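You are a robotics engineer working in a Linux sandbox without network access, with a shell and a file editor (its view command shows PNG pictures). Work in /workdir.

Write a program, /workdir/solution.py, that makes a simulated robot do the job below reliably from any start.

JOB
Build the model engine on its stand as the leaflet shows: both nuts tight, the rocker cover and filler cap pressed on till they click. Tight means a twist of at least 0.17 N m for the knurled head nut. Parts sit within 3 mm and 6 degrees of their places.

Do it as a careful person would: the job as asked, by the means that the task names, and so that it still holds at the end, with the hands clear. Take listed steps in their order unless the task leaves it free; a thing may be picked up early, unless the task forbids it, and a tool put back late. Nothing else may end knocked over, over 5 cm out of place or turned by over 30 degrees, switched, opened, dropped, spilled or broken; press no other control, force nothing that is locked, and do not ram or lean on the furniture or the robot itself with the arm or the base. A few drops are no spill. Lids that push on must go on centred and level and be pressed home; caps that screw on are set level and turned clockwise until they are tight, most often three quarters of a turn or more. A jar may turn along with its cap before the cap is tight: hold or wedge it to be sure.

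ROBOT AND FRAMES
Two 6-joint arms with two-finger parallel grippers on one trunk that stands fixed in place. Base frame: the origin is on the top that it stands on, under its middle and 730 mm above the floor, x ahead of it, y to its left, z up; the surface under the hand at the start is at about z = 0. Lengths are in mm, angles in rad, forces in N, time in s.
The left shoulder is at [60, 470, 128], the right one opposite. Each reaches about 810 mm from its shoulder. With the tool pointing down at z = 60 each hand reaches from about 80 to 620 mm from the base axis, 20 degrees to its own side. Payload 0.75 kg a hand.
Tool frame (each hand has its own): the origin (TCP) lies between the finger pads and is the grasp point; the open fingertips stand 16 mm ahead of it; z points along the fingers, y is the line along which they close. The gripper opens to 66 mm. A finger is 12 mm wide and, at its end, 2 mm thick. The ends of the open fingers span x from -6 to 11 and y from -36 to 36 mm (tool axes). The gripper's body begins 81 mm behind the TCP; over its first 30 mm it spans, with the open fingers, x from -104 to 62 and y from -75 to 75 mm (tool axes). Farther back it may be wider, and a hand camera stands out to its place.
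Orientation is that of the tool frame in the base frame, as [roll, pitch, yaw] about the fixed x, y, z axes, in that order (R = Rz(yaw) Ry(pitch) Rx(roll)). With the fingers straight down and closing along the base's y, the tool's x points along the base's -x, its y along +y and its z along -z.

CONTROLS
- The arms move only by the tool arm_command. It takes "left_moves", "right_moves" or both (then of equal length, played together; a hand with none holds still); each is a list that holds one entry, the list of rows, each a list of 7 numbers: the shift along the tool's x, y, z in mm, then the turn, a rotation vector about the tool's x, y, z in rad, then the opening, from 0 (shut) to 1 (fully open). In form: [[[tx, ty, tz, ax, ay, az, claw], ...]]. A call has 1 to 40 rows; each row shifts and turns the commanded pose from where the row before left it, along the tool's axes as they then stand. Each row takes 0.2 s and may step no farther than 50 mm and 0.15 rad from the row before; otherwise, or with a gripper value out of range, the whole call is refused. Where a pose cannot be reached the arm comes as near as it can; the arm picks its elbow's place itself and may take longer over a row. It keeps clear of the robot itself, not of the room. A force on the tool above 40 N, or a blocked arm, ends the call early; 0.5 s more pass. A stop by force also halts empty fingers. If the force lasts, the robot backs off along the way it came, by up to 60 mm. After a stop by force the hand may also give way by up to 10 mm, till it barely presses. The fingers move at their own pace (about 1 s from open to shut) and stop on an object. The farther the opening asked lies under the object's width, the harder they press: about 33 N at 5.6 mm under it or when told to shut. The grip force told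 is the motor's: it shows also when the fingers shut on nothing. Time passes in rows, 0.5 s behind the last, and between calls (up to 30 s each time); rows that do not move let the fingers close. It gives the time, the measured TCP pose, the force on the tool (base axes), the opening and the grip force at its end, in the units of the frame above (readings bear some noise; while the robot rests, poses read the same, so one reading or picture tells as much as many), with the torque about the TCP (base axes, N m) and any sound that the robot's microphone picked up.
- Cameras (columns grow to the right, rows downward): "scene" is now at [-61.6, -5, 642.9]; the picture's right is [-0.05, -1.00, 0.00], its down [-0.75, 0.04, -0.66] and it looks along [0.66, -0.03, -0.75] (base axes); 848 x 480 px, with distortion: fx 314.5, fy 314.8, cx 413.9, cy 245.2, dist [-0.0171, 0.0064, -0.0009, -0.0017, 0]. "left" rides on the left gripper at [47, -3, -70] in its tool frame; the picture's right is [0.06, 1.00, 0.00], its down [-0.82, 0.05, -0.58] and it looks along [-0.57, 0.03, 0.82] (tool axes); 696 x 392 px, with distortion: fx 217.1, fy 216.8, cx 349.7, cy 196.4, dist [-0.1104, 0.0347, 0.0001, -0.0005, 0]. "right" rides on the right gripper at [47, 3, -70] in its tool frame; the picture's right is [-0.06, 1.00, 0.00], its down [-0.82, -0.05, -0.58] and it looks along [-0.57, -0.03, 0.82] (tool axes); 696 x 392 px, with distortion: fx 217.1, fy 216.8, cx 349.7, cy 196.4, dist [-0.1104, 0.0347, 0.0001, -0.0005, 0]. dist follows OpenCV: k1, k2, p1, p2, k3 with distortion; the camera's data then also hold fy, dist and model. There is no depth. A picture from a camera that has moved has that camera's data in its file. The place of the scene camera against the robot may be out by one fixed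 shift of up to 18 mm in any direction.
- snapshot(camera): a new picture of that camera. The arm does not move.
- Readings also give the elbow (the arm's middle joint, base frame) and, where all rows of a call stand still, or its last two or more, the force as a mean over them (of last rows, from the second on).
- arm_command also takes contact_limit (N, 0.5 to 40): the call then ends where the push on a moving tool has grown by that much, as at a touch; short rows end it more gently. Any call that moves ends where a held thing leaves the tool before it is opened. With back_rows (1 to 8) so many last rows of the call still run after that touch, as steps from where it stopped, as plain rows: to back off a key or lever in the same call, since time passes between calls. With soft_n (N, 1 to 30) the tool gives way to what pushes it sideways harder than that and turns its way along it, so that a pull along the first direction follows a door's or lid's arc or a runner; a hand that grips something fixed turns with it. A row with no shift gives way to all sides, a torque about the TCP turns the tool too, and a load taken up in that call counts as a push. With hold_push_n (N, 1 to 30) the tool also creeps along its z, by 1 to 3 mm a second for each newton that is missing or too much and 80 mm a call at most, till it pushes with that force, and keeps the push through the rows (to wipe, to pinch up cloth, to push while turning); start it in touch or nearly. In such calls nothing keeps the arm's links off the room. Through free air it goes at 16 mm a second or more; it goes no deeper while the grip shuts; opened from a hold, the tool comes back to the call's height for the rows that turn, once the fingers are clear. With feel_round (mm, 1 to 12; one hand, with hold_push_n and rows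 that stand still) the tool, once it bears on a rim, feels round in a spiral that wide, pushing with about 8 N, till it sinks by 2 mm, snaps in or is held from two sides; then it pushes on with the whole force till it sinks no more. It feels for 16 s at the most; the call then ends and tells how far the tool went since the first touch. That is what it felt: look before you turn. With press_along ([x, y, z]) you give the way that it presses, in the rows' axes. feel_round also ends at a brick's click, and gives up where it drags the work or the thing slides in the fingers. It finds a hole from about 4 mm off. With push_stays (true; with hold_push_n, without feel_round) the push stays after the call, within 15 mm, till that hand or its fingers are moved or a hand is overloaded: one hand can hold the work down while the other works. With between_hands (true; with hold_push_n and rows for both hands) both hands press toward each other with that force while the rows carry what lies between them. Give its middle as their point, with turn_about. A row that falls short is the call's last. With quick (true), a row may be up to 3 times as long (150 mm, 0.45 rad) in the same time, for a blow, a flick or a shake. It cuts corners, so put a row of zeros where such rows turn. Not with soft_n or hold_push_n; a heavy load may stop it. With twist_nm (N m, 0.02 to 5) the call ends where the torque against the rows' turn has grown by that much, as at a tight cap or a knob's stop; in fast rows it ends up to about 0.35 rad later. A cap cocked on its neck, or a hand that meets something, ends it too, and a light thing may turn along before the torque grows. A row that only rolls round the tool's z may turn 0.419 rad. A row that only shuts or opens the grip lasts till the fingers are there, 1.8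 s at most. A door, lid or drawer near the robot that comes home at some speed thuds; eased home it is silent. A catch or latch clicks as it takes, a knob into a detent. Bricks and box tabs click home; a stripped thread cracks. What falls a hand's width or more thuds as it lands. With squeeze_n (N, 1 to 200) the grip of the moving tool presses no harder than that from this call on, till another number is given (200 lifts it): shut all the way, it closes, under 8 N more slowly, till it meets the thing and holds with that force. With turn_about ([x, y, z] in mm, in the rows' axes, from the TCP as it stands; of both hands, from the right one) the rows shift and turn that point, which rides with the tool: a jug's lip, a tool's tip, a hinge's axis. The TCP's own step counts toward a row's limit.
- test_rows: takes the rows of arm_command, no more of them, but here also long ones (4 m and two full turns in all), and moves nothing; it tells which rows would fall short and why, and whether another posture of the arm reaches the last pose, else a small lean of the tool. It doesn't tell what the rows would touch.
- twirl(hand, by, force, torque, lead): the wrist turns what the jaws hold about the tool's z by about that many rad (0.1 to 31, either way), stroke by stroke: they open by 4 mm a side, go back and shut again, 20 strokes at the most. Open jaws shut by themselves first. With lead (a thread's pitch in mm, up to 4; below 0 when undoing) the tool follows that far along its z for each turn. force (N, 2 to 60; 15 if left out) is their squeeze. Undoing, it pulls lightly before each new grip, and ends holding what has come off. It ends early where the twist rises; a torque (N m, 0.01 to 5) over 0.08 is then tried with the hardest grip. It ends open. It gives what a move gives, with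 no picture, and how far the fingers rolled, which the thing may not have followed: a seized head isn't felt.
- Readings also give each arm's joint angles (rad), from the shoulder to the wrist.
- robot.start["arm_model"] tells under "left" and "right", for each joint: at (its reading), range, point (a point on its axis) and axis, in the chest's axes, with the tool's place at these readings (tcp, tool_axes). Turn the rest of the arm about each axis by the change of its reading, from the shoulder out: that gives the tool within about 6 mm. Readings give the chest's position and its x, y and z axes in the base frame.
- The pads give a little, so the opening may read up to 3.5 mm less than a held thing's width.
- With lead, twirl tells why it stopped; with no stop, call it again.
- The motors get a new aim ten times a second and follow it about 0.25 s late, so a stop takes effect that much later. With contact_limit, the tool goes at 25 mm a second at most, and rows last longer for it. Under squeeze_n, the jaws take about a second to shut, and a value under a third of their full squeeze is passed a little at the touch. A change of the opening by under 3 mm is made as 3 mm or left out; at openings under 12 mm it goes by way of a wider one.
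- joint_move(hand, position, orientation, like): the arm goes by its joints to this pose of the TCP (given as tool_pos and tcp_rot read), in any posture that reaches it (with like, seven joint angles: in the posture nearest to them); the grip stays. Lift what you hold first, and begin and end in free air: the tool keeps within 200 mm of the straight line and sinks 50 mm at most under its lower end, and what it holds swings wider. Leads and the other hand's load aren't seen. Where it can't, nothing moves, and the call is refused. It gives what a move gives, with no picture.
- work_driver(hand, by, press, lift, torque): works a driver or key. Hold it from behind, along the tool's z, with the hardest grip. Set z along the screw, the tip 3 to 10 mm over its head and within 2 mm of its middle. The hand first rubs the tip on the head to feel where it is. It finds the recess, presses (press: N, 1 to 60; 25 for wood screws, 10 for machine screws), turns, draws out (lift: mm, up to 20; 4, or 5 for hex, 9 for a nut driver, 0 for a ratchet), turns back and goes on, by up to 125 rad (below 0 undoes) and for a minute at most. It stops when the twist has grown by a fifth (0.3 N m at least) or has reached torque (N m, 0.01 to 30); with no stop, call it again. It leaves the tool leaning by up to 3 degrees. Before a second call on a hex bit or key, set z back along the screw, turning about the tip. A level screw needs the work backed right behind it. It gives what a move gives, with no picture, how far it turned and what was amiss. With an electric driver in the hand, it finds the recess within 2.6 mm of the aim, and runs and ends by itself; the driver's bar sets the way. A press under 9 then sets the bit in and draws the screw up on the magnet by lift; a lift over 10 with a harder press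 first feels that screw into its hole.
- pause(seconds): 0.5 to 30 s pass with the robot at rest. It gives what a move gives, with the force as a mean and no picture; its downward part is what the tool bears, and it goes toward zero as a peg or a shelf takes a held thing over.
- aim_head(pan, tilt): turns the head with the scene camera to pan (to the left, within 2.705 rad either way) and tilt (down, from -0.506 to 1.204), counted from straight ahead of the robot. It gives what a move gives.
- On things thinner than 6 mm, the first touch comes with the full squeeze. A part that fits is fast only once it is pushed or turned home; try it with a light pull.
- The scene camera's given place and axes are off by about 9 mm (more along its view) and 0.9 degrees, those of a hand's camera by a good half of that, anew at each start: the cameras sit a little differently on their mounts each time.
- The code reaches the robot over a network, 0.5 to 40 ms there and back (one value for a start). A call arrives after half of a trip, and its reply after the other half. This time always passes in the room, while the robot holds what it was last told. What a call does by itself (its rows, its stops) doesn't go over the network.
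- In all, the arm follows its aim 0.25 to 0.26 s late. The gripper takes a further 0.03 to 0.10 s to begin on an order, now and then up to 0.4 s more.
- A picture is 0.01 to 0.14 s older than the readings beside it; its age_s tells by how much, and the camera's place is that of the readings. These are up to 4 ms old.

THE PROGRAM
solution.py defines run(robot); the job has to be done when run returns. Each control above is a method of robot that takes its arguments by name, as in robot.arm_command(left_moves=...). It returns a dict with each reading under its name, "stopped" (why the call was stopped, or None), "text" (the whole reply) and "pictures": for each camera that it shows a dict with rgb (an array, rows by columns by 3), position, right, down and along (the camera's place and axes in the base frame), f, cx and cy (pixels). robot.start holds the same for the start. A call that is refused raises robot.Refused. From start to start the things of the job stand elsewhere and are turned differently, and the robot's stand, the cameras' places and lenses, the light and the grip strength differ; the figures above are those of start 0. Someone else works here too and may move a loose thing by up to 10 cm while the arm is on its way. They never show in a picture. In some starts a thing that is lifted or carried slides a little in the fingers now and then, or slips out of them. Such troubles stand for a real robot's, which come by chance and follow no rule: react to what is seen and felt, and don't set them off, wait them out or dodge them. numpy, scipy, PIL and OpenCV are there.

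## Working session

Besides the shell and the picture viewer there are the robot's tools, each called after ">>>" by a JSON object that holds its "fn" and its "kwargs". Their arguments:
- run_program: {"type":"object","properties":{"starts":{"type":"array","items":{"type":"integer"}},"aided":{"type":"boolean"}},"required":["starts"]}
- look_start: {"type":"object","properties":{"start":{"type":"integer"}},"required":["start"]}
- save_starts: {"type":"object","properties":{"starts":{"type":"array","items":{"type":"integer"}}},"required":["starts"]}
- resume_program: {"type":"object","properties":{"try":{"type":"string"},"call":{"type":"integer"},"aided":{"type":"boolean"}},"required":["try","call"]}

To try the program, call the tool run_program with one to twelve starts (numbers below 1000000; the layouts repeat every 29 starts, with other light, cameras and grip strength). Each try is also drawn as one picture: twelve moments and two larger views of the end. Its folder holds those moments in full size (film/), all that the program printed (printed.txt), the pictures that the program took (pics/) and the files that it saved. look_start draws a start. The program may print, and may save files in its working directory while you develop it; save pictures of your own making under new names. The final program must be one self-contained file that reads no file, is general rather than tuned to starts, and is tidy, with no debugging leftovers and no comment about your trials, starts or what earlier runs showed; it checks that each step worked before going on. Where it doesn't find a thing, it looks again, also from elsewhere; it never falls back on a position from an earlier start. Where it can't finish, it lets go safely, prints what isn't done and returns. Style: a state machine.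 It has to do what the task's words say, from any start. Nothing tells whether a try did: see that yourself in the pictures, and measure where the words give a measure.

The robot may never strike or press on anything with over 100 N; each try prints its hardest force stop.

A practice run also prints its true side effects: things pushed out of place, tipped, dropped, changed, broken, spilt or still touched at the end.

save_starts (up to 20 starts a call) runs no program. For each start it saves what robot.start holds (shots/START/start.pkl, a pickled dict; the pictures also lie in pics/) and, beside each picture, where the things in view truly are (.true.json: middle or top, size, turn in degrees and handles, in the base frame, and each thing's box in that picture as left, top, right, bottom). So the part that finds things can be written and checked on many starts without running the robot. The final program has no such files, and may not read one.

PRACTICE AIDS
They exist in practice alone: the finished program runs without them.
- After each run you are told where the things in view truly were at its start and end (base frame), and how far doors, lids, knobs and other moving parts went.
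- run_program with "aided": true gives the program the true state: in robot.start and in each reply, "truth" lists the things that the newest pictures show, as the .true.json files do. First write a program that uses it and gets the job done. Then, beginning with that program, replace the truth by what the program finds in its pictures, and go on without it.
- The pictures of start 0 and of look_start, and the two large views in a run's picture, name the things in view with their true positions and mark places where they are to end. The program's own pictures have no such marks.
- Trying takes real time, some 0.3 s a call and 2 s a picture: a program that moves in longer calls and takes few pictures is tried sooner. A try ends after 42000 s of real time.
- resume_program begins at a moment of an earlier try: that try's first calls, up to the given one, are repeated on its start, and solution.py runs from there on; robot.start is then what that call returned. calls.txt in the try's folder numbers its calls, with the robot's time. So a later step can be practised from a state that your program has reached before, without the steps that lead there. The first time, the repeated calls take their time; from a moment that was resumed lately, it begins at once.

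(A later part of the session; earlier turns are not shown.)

View /workdir/pics/a.png

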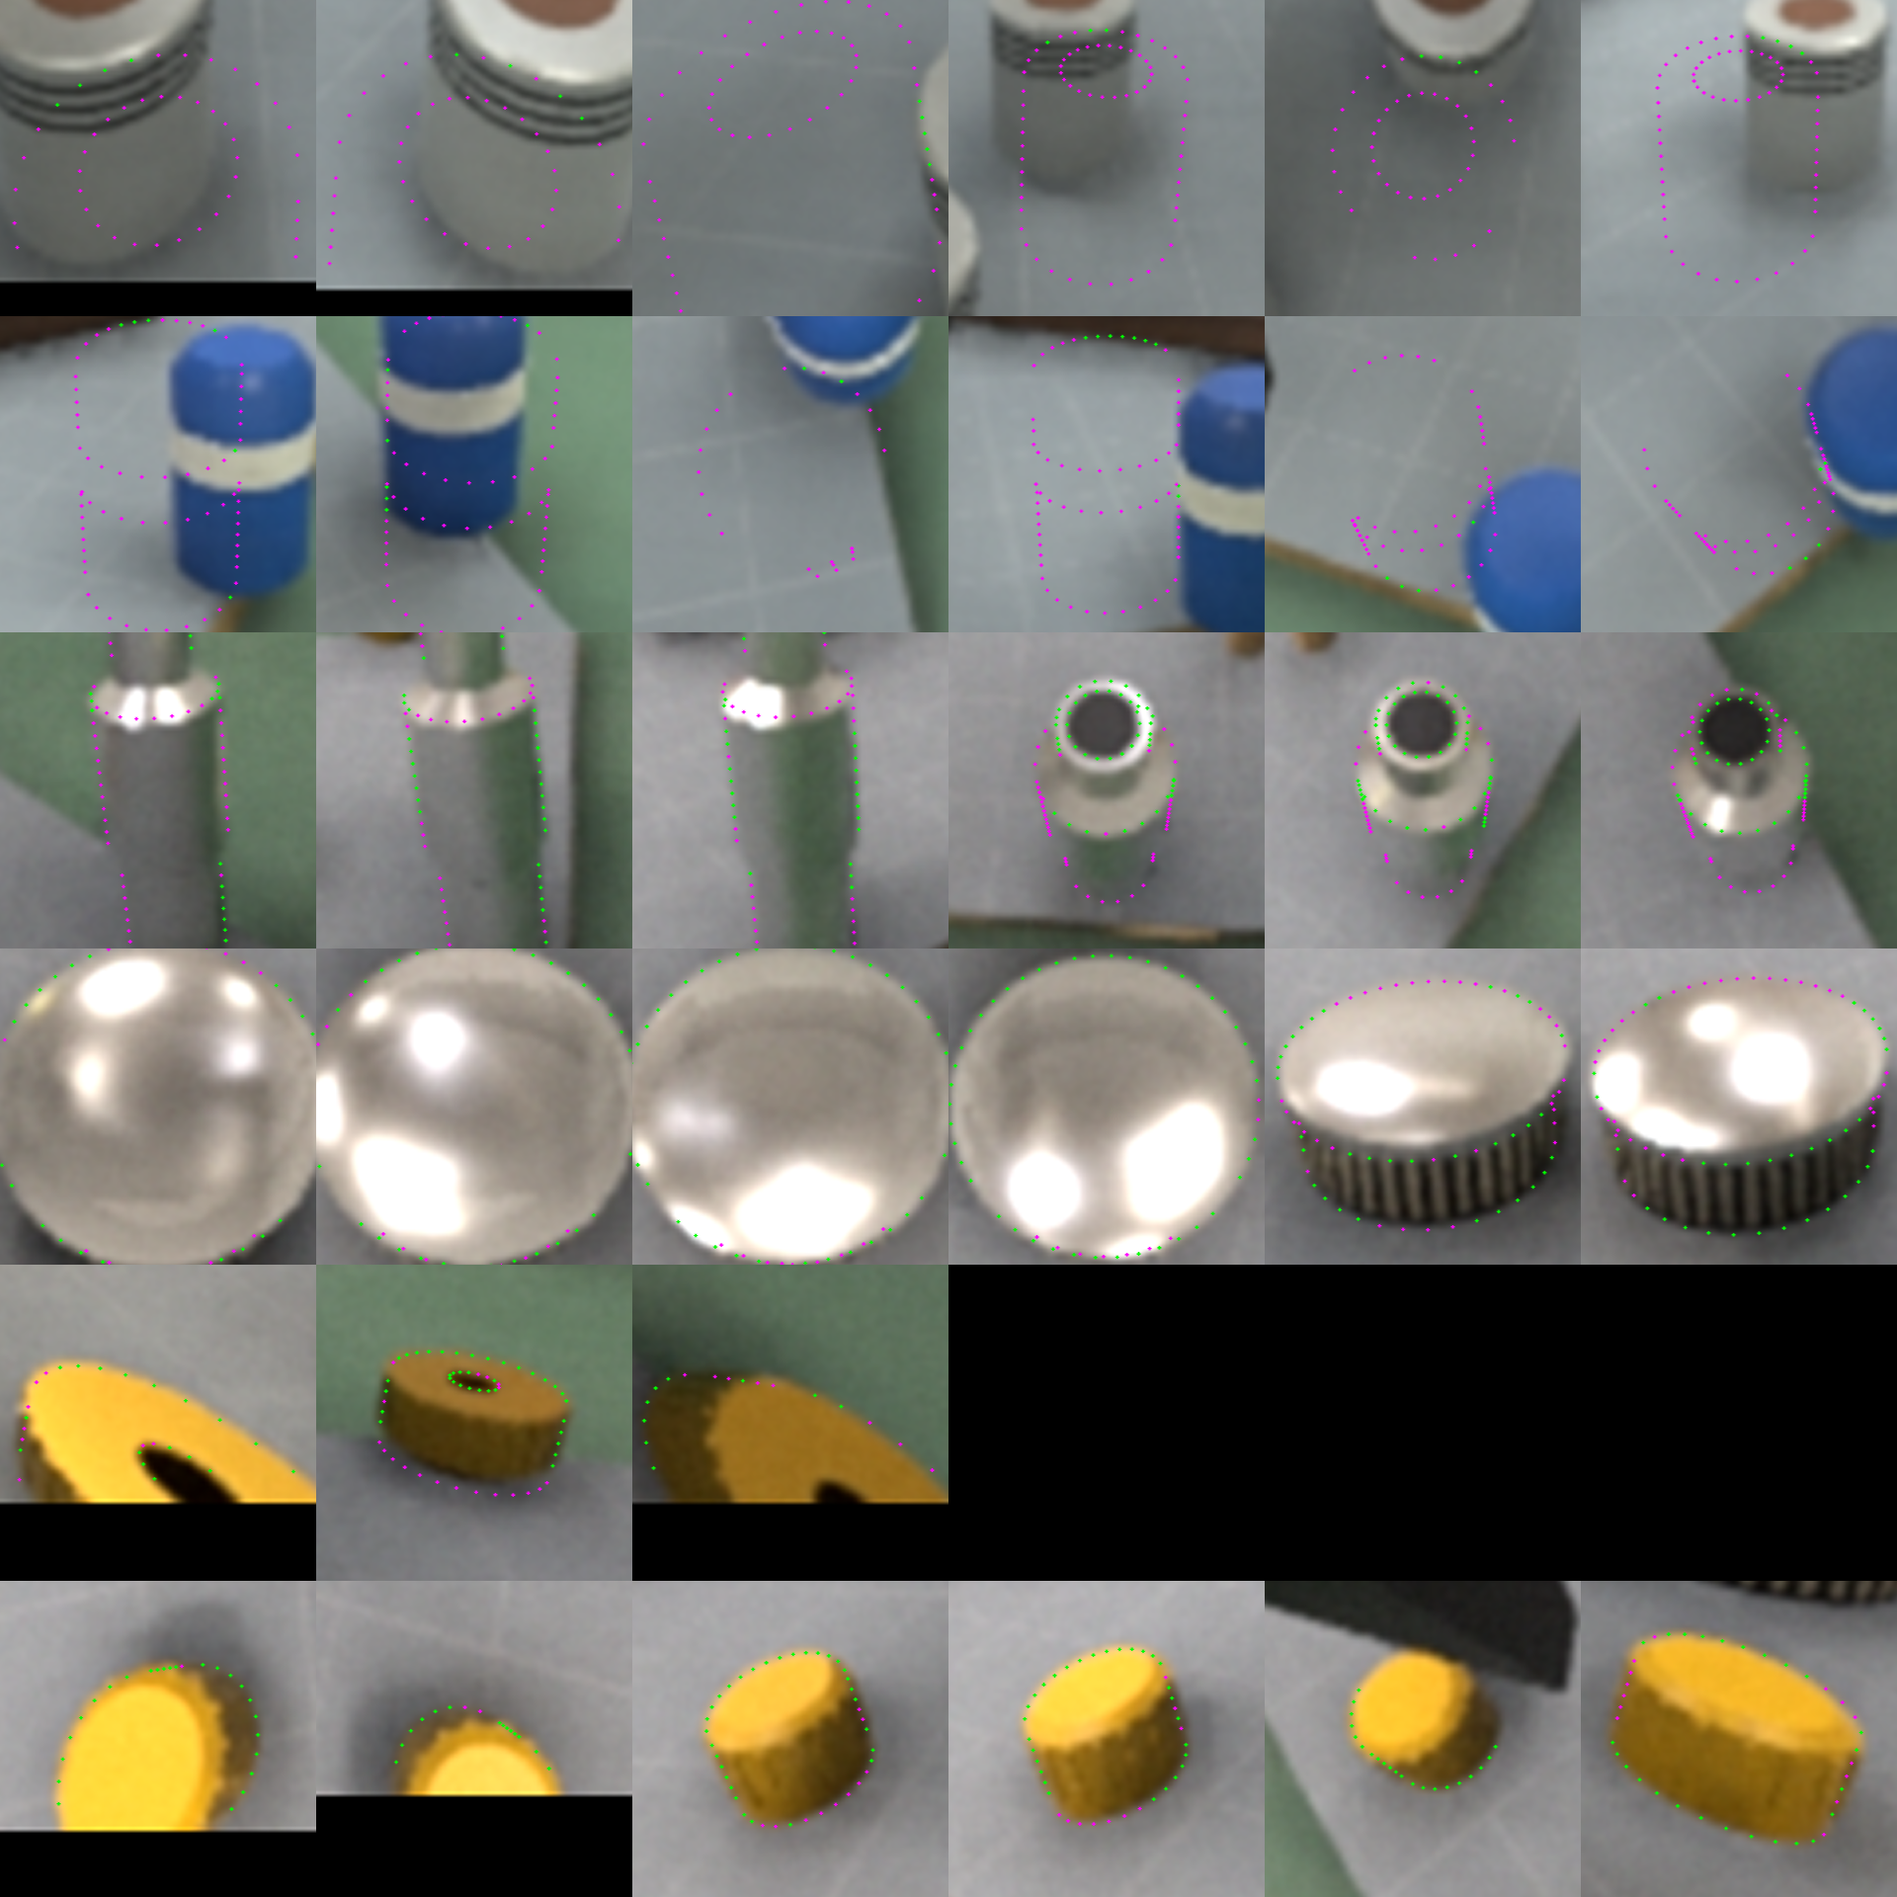

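```bash
cd /workdir && ls -la . dev src runs && cat src/a_geometry.py src/b_shape.py
```

```text
.:
total 40
drwxr-xr-x  8 agent agent 4096 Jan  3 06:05 .
drwxr-xr-x 22 root  root  4096 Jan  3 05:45 ..
drwxr-xr-x  3 agent agent 4096 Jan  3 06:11 dev
drwxr-xr-x  2 agent agent 4096 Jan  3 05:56 pics
drwxr-xr-x 10 agent agent 4096 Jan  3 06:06 runs
drwxr-xr-x 36 agent agent 4096 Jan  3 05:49 shots
-rw-r--r--  1 agent agent 1115 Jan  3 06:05 solution.py
drwxr-xr-x  2 agent agent 4096 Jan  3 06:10 src
drwxr-xr-x  3 agent agent 4096 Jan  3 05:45 start0

dev:
total 42380
drwxr-xr-x 3 agent agent     4096 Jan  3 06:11 .
drwxr-xr-x 8 agent agent     4096 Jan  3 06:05 ..
-rw-r--r-- 1 agent agent     3642 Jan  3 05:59 Cs0.pkl
drwxr-xr-x 2 agent agent     4096 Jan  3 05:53 __pycache__
-rw-r--r-- 1 agent agent     1281 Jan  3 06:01 calib.py
-rw-r--r-- 1 agent agent     3428 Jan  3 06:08 g_fing.py
-rw-r--r-- 1 agent agent     3312 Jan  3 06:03 g_parts.py
-rw-r--r-- 1 agent agent     1654 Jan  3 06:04 g_stand.py
-rw-r--r-- 1 agent agent      777 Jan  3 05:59 g_stand2.py
-rw-r--r-- 1 agent agent     6251 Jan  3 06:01 geo.py
-rw-r--r-- 1 agent agent     1590 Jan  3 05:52 kin.py
-rw-r--r-- 1 agent agent     3526 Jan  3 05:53 lib.py
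-rw-r--r-- 1 agent agent     1116 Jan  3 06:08 plot.py
-rw-r--r-- 1 agent agent 43320635 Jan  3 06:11 round.pkl
-rw-r--r-- 1 agent agent     4371 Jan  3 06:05 stand.pkl
-rw-r--r-- 1 agent agent     3514 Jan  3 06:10 t_est.py
-rw-r--r-- 1 agent agent      666 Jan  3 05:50 tab.py

runs:
total 40
drwxr-xr-x 10 agent agent 4096 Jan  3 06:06 .
drwxr-xr-x  8 agent agent 4096 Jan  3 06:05 ..
drwxr-xr-x  3 agent agent 4096 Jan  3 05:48 002_start1
drwxr-xr-x  4 agent agent 4096 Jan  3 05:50 004_start26
drwxr-xr-x  4 agent agent 4096 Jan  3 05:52 005_start26
drwxr-xr-x  4 agent agent 4096 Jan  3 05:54 006_start2
drwxr-xr-x  4 agent agent 4096 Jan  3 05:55 006_start21
drwxr-xr-x  4 agent agent 4096 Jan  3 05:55 006_start5
drwxr-xr-x  4 agent agent 4096 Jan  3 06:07 007_start8
drwxr-xr-x  4 agent agent 4096 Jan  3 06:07 007_start9

src:
total 52
drwxr-xr-x 2 agent agent 4096 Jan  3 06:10 .
drwxr-xr-x 8 agent agent 4096 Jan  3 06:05 ..
-rw-r--r-- 1 agent agent 1599 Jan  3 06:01 a_geometry.py
-rw-r--r-- 1 agent agent 5184 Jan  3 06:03 b_shape.py
-rw-r--r-- 1 agent agent 6760 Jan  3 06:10 c_kit.py
-rw-r--r-- 1 agent agent 2577 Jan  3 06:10 d_linkage.py
-rw-r--r-- 1 agent agent 5394 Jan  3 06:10 e_belief.py
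-rw-r--r-- 1 agent agent 8938 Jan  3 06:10 f_picture.py
import cv2
import numpy as np
from scipy.spatial.transform import Rotation

# ----------------------------------------------------------------------------
# Poses: 4 x 4 matrices, in mm
# ----------------------------------------------------------------------------

DEG = np.pi / 180
X, Y, Z = np.eye(3)
NIL = np.zeros(3)
DOWN = np.diag([-1.0, 1.0, -1.0])


def rot(vector):
    return cv2.Rodrigues(np.array(vector, float))[0]


def rotvec(matrix):
    return Rotation.from_matrix(matrix).as_rotvec()


def pose(place=NIL, axes=np.eye(3)):
    m = np.eye(4)
    m[:3, :3], m[:3, 3] = axes, place
    return m


def inverse(m):
    return pose(-m[:3, :3].T @ m[:3, 3], m[:3, :3].T)


def apply(m, points):
    return np.asarray(points, float) @ m[:3, :3].T + m[:3, 3]


def nudge(twist):
    """The pose for a shift and a rotation vector."""
    return pose(twist[:3], rot(twist[3:]))


def twist_of(m):
    return np.r_[m[:3, 3], rotvec(m[:3, :3])]


def adjoint(m):
    """Carries a small twist from the inner frame of a pose to its outer frame."""
    a = np.zeros((6, 6))
    a[:3, :3] = a[3:, 3:] = m[:3, :3]
    a[:3, 3:] = np.cross(m[:3, 3], m[:3, :3].T).T
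    return a


def length(v):
    return np.linalg.norm(v, axis=-1)


def unit(v):
    return v / (length(v)[..., None] + 1e-12)


def wrap(angle):
    return (angle + np.pi) % (2 * np.pi) - np.pi


def bearing(v):
    return np.arctan2(v[1], v[0])


def swing(a, b):
    """The shortest rotation vector that takes direction a to direction b."""
    axis = np.cross(a, b)
    return unit(axis) * np.arctan2(length(axis), np.dot(a, b))
from a_geometry import *
# ----------------------------------------------------------------------------
# Shapes: the edges by which a part is found in a picture, and its bulk
# ----------------------------------------------------------------------------

LIGHT, DARK, RED, YELLOW, BLUE, ANY = range(6)
INKS = np.array([[.33, .33, .33], [-.33, -.33, -.33], [1, -1, 0], [.5, .5, -1], [-1, 0, 1], [.33, .33, .33]])


class Shape:
    """Edge points run anticlockwise round a face, which has more of their ink than what lies outside.

    A point counts where its face is turned to the camera and its back face is not.
    An edge with a radius is the outline of a rod or a rounded corner about that line.
    """

    def __init__(self):
        self.rows = np.zeros((0, 15))
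        self.boxes, self.drums = [], []

    def points(self, places, tangents, ink, face=NIL, back=NIL, radius=0.0):
        rows = np.zeros((len(places), 15))
        rows[:, 0:3], rows[:, 3:6], rows[:, 6:9], rows[:, 9:12] = places, tangents, face, back
        rows[:, 12:] = radius, ink, len(self.rows)
        self.rows = np.vstack([self.rows, rows])

    def line(self, a, b, count, ink, **how):
        a, b = np.array(a, float), np.array(b, float)
        self.points(a + np.outer(np.linspace(0, 1, count + 2)[1:-1], b - a), unit(b - a), ink, **how)

    def circle(self, x, y, z, r, count, ink, which='top', radius=0.0):
        """A level circle: a whole 'top' rim, only its 'far' outline, or the near outline of a 'foot'."""
        a = np.arange(count) * 2 * np.pi / count
        out = np.c_[np.cos(a), np.sin(a), 0 * a]
        sign = -1 if which == 'foot' else 1
        self.points((x, y, z - sign * radius) + out * (r - radius), np.cross(Z, out), ink, radius=radius,
                    face=out if which == 'foot' else Z, back={'top': NIL, 'far': out, 'foot': -Z}[which])

    def rod(self, x, y, z0, z1, r, count, ink):
        self.line((x, y, z0), (x, y, z1), count, ink, radius=r)
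        self.line((x, y, z1), (x, y, z0), count, ink, radius=r)

    def rectangle(self, x0, x1, y0, y1, z, counts, ink, which='top', radius=0.0):
        """A level rectangle, of the same three kinds as a circle."""
        z += radius if which == 'foot' else -radius
        x0, x1, y0, y1 = x0 + radius, x1 - radius, y0 + radius, y1 - radius
        corners = [(x0, y0, z), (x1, y0, z), (x1, y1, z), (x0, y1, z)]
        for i, out in enumerate((-Y, X, Y, -X)):
            a, b = corners[i], corners[(i + 1) % 4]
            if which == 'foot':
                self.line(a, b, counts[i % 2], ink, face=out, radius=radius)
            else:
                self.line(a, b, counts[i % 2], ink, face=Z, back=out if which == 'far' else NIL, radius=radius)

    def uprights(self, x0, x1, y0, y1, z0, z1, count, ink, radius=0.0):
        """The upright edges of a box, where they are its outline."""
        x0, x1, y0, y1 = x0 + radius, x1 - radius, y0 + radius, y1 - radius
        sides = (-X, -Y, X, Y, -X)
        for i, (x, y) in enumerate([(x0, y0), (x1, y0), (x1, y1), (x0, y1)]):
            self.line((x, y, z0), (x, y, z1), count, ink, face=sides[i], back=sides[i + 1], radius=radius)
            self.line((x, y, z1), (x, y, z0), count, ink, face=sides[i + 1], back=sides[i], radius=radius)

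    def box(self, x0, x1, y0, y1, z0, z1):
        self.boxes.append(np.array([[x0, y0, z0], [x1, y1, z1]], float))

    def drum(self, x, y, r, z0, z1):
        self.drums.append((x, y, r, z0, z1))

    def edges(self, eye):
        """The edge points as seen from the eye, and which of them are turned to it."""
        places, tangents, radius = self.rows[:, 0:3], self.rows[:, 3:6], self.rows[:, 12:13]
        view = eye - places
        across = view - tangents * (view * tangents).sum(1)[:, None]
        sine = np.minimum(radius / length(across)[:, None], 1)
        out = unit(np.cross(tangents, across)) * np.sqrt(1 - sine ** 2) + unit(across) * sine
        face, back = ((unit(view) * self.rows[:, i:i + 3]).sum(1) for i in (6, 9))
        shown = ((face > 0.05) | ~self.rows[:, 6:9].any(1)) & (back <= 0) & (length(across) > 0.2 * length(view))
        return places + radius * out, shown

    def hides(self, points, eye, grow):
        """Which points lie behind or in this shape's bulk, grown by a margin."""
        ray = eye - points
        ray[np.abs(ray) < 1e-9] = 1e-9
        hidden = np.zeros(len(points), bool)
        for low, high in self.boxes:
            t0, t1 = (low - grow - points) / ray, (high + grow - points) / ray
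            hidden |= np.maximum(np.minimum(t0, t1).max(1), 0) < np.minimum(np.maximum(t0, t1).min(1), 1)
        for x, y, r, z0, z1 in self.drums:
            off = points[:, :2] - (x, y)
            a, b = (ray[:, :2] ** 2).sum(1), (off * ray[:, :2]).sum(1)
            root = np.sqrt(np.maximum(b * b - a * ((off * off).sum(1) - (r + grow) ** 2), 0))
            t0, t1 = (z0 - grow - points[:, 2]) / ray[:, 2], (z1 + grow - points[:, 2]) / ray[:, 2]
            enter = np.maximum(np.maximum((-b - root) / a, np.minimum(t0, t1)), 0)
            hidden |= enter < np.minimum(np.minimum((root - b) / a, np.maximum(t0, t1)), 1)
        return hidden
```

```bash
cd /workdir && cat src/c_kit.py src/d_linkage.py
```

```text
from b_shape import *
# ----------------------------------------------------------------------------
# The kit. Each part's origin is the middle of its underside; the stand's lies
# under the middle of the engine, with x away from the radiator.
# ----------------------------------------------------------------------------

BOARD_TOP = 9.0
BOARD_HALF = np.array([160.0, 380.0])
STUDS = (-56.0, 56.0)
BORES = (-37.5, -12.5, 12.5, 37.5)
PLATE = (-65, 65, -26, 26)
BASE_TOP, DECK_TOP, BLOCK_TOP, GASKET_TOP, HEAD_TOP, COVER_TOP, STUD_TOP = 12.0, 40.0, 82.0, 83.5, 103.5, 120.5, 121.0


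def board_shape():
    s = Shape()
    s.rectangle(-160, 160, -380, 380, BOARD_TOP, (50, 110), BLUE)
    return s


def stand_shape():
    s = Shape()
    base = (-111.8, 95.8, -57.7, 57.7)
    s.box(*base, 0, BASE_TOP)
    s.rectangle(*base, BASE_TOP, (40, 22), RED, 'far', 1.5)
    s.rectangle(*base, 0, (40, 22), DARK, 'foot', 1.5)
    s.box(-109, -85, -33, 33, BASE_TOP, 22.2)
    s.rectangle(-109, -85, -33, 33, 22.2, (8, 22), LIGHT)
    s.rectangle(-104.4, -89.6, -28.3, 28.3, 22.2, (6, 20), DARK)
    s.drum(-52, -42, 13.6, BASE_TOP, 22.5)
    s.circle(-52, -42, 22.5, 13.6, 28, LIGHT)
    s.circle(-52, -42, 22.5, 10.0, 24, DARK)
    s.box(-66, 66, -26, 26, 36, DECK_TOP)
    s.box(-58, 58, -21, 21, BASE_TOP, DECK_TOP)
    for side in (-1, 1):
        s.line((-60, 25.8 * side, DECK_TOP), (60, 25.8 * side, DECK_TOP), 16, ANY)
        for x in (-22, 40):
            s.rectangle(x - 5.7, x + 5.7, *sorted((31.6 * side, 18 * side)), 21.6, (4, 5), LIGHT)
    for x in STUDS:
        s.drum(x, 0, 2.8, DECK_TOP, STUD_TOP)
        s.rod(x, 0, DECK_TOP, 116, 2.75, 20, ANY)
    s.box(66, 78, -27, 27, 14, 68)
    s.box(78, 92, -21, 21, 20, 62)
    s.box(-72, -66, -16, 16, 20, 78)
    s.box(-82, -77, -23, 23, 38, 82)
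    return s


def block_shape():
    s = Shape()
    s.box(*PLATE, 0, 42)
    s.rectangle(*PLATE, 42, (36, 16), RED)
    s.rectangle(*PLATE, 0.2, (30, 14), RED, 'foot')
    s.uprights(*PLATE, 0, 42, 12, RED)
    for x in BORES:
        s.circle(x, 0, 42, 10.3, 24, DARK)
    for x in STUDS:
        s.circle(x, 0, 42, 3.5, 12, DARK)
    return s


def gasket_shape():
    s = Shape()
    s.box(*PLATE, -0.5, 1.5)
    s.rectangle(*PLATE, 1.5, (36, 16), RED, 'far')
    s.rectangle(*PLATE, 0.5, (36, 16), RED, 'foot')
    for x in BORES:
        s.circle(x, 0, 1.5, 10.25, 24, ANY)
    for x in STUDS:
        s.circle(x, 0, 1.5, 3.45, 12, ANY)
    return s


def head_shape():
    s = Shape()
    s.box(*PLATE, 0, 20)
    s.rectangle(*PLATE, 20, (36, 16), LIGHT)
    s.uprights(*PLATE, 0, 20, 5, ANY)
    s.rectangle(*PLATE, 0, (20, 10), ANY, 'foot')
    for x in STUDS:
        s.circle(x, 0, 20, 3.55, 14, DARK)
    rail = (-33.4, 33.4, -11.4, 11.4)
    s.box(*rail, 19, 27)
    s.rectangle(*rail, 27, (24, 10), DARK, 'far')
    s.rectangle(*rail, 20, (24, 10), DARK, 'foot')
    s.drum(0, 44, 9.4, 8, 28)
    s.drum(0, 44, 5.3, 27, 38)
    s.rod(0, 44, 13, 28, 9.4, 8, YELLOW)
    s.rod(0, 44, 29, 38, 5.3, 4, YELLOW)
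    s.circle(0, 44, 28, 9.4, 18, YELLOW, 'far')
    s.circle(0, 44, 38, 5.3, 16, ANY)
    s.box(-24, 24, 26, 40, 8, 15)
    s.drum(28, -38.5, 7.7, 3, 15.5)
    s.drum(28, -38.5, 4, 14, 27)
    s.rod(28, -38.5, 3, 15.5, 7.7, 5, RED)
    s.circle(28, -38.5, 15.5, 7.7, 18, RED, 'far')
    s.circle(28, -38.5, 27, 4, 14, ANY)
    s.box(-31, 31, -43, -26, 4, 12)
    return s


def cover_shape():
    s = Shape()
    body = (-39, 39, -17, 17)
    s.box(*body, 0, 17)
    s.rectangle(*body, 17, (30, 14), RED, 'far', 1.5)
    s.rectangle(*body, 0, (30, 14), RED, 'foot', 1.5)
    s.uprights(*body, 1, 16, 5, RED, 1.5)
    s.drum(0, 0, 4.3, 16, 23)
    s.circle(0, 0, 22.6, 4.3, 16, ANY, 'far')
    s.circle(0, 0, 17, 4.3, 16, ANY, 'foot')
    s.rod(0, 0, 17, 22.6, 4.3, 3, ANY)
    return s


def radiator_shape():
    s = Shape()
    tank, core = (-6.8, 6.8, -28, 28), (-6.5, 6.5, -26.8, 26.8)
    s.box(*tank, 73.5, 86.5)
    s.rectangle(*tank, 86.5, (6, 22), YELLOW, 'far', 1.5)
    s.rectangle(*tank, 73.5, (6, 22), YELLOW, 'foot', 1.5)
    s.uprights(*tank, 74.5, 85.5, 4, YELLOW, 1.5)
    s.box(*core, 0, 75)
    s.uprights(*core, 9, 73.5, 20, DARK)
    s.rectangle(*core, 6.6, (5, 16), ANY, 'foot')
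    s.circle(0, 0, 90, 4.1, 14, ANY)
    return s


def piston_shape():
    s = Shape()
    s.drum(0, 0, 10, 0, 24)
    s.circle(0, 0, 24, 5.5, 24, RED)
    s.circle(0, 0, 24, 9.9, 28, ANY, 'far', 1.0)
    s.rod(0, 0, 1, 23, 9.9, 10, ANY)
    s.circle(0, 0, 0, 9.9, 24, ANY, 'foot', 1.0)
    return s


def filter_shape():
    s = Shape()
    s.drum(0, 0, 10, 0, 34)
    s.circle(0, 0, 34, 9.8, 28, BLUE, 'far', 3.0)
    s.rod(0, 0, 1, 16, 9.8, 8, BLUE)
    s.rod(0, 0, 22, 32, 9.8, 5, BLUE)
    s.circle(0, 0, 22, 9.9, 24, DARK, 'foot')
    s.circle(0, 0, 16, 9.9, 24, LIGHT, 'foot')
    s.circle(0, 0, 0, 9.8, 24, BLUE, 'foot', 1.0)
    return s


def nut_shape():
    s = Shape()
    s.drum(0, 0, 11.4, 0, 14)
    s.circle(0, 0, 14, 11.2, 32, YELLOW, 'far', 0.5)
    s.circle(0, 0, 14, 3.2, 16, DARK)
    s.rod(0, 0, 1, 13, 11.3, 5, YELLOW)
    s.circle(0, 0, 0, 11.2, 28, YELLOW, 'foot', 0.5)
    return s


def cap_shape():
    s = Shape()
    s.drum(0, 0, 8.5, 0, 14)
    s.circle(0, 0, 14, 8.3, 28, YELLOW, 'far', 1.5)
    s.rod(0, 0, 1, 13, 8.3, 6, YELLOW)
    s.circle(0, 0, 0, 8.3, 28, YELLOW, 'foot', 0.5)
    return s


def stack_shape():
    s = Shape()
    s.drum(0, 0, 7.5, 0, 22)
    s.drum(0, 0, 9, 20, 49)
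    s.drum(0, 0, 5.5, 47, 60)
    s.circle(0, 0, 60, 4.2, 18, DARK)
    s.circle(0, 0, 60, 5.5, 18, ANY, 'far')
    s.rod(0, 0, 51, 60, 5.5, 4, ANY)
    s.rod(0, 0, 21, 47, 9, 12, ANY)
    s.circle(0, 0, 47, 9, 24, ANY)
    s.rod(0, 0, 0, 19, 7.5, 8, ANY)
    s.circle(0, 0, 0, 7.5, 18, ANY, 'foot')
    return s


def cleaner_shape():
    s = Shape()
    s.drum(0, 0, 19, 0, 14)
    s.drum(0, 0, 21, 12, 16)
    s.circle(0, 0, 15, 21, 48, ANY, 'far')
    s.circle(0, 0, 13, 21, 48, LIGHT, 'foot')
    s.circle(0, 0, 0, 19, 36, DARK, 'foot')
    s.rod(0, 0, 0, 12, 19, 4, DARK)
    return s


FINGER_TIP = np.array([[8.5, 0.3, 17.1], [-1.5, 0.0, 16.2]])
FINGER_ROOT = np.array([[18.6, 25.5, -36.5], [-25.4, 6.7, -49.2]])
FINGER_WINDOW = np.array([[5.3, 4.9, -20.9], [9.5, 6.9, -43.0], [21.8, 7.2, -55.8], [2.8, 6.9, -55.9]])


def fingers_shape(width):
    """The outlines of both fingers in the tool frame, as their own camera sees them."""
    s = Shape()
    for a, b, count in ((FINGER_ROOT[0], FINGER_TIP[0], 24), (*FINGER_TIP, 6), (FINGER_TIP[1], FINGER_ROOT[1], 24),
                        (*FINGER_WINDOW[:2], 8), (*FINGER_WINDOW[2:], 8)):
        a, b = a + Y * width / 2, b + Y * width / 2
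        s.line(a, b, count, DARK)
        s.line(b * (1, -1, 1), a * (1, -1, 1), count, DARK)
    return s
from c_kit import *
# ----------------------------------------------------------------------------
# Arm kinematics
# ----------------------------------------------------------------------------

FLANGE = rot(-90 * DEG * Y) @ DOWN


class Linkage:
    """Waist, shoulder, elbow and a roll-pitch-roll wrist; all angles are zero with the arm straight up."""

    def __init__(self, model, chest):
        points = np.array(model['point']) + chest
        self.shoulder = points[1]
        self.links = length(np.diff([points[1], points[3], points[5], model['tcp'] + chest], axis=0))

    def chain(self, q):
        """The tool's pose, and a point on each joint's axis with that axis."""
        waist = rot(q[0] * Z)
        fore = waist @ rot((q[1] + q[2] - np.pi / 2) * Y)
        rolled = fore @ rot(q[3] * X)
        hand = rolled @ rot(q[4] * Y) @ rot(q[5] * X)
        elbow = self.shoulder + self.links[0] * waist @ (np.sin(q[1]), 0, np.cos(q[1]))
        wrist = elbow + self.links[1] * fore[:, 0]
        tool = pose(wrist + self.links[2] * hand[:, 0], hand @ FLANGE)
        return (tool, np.array([self.shoulder, self.shoulder, elbow, wrist, wrist, wrist]),
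                np.array([Z, waist[:, 1], waist[:, 1], fore[:, 0], rolled[:, 1], hand[:, 0]]))

    def tool(self, q):
        return self.chain(q)[0]

    def jacobian(self, q):
        """The tool's twist in its own frame for a turn of each joint."""
        tool, points, axes = self.chain(q)
        return np.hstack([np.cross(axes, tool[:3, 3] - points) @ tool[:3, :3], axes @ tool[:3, :3]]).T

    def levers(self, q):
        """The hand's lever for gravity about each joint, in units of the forearm's length."""
        tool, points, axes = self.chain(q)
        return (np.cross(apply(tool, -110 * Z) - points, -Z) * axes).sum(1) / self.links[1]

    def angles(self, tool):
        """The joint angles for a pose; the elbow is straight where it is out of reach."""
        upper, fore, hand = self.links
        wrist = apply(tool, -hand * Z) - self.shoulder
        elbow = np.arccos(np.clip((wrist @ wrist - upper ** 2 - fore ** 2) / (2 * upper * fore), -1, 1))
        shoulder = (np.arctan2(length(wrist[:2]), wrist[2])
                    - np.arctan2(fore * np.sin(elbow), upper + fore * np.cos(elbow)))
        m = (rot(bearing(wrist) * Z) @ rot((shoulder + elbow - np.pi / 2) * Y)).T @ tool[:3, :3] @ FLANGE.T
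        return np.array([bearing(wrist), shoulder, elbow, np.arctan2(m[1, 0], -m[2, 0]),
                         np.arccos(np.clip(m[0, 0], -1, 1)), np.arctan2(m[0, 1], m[0, 2])])
```

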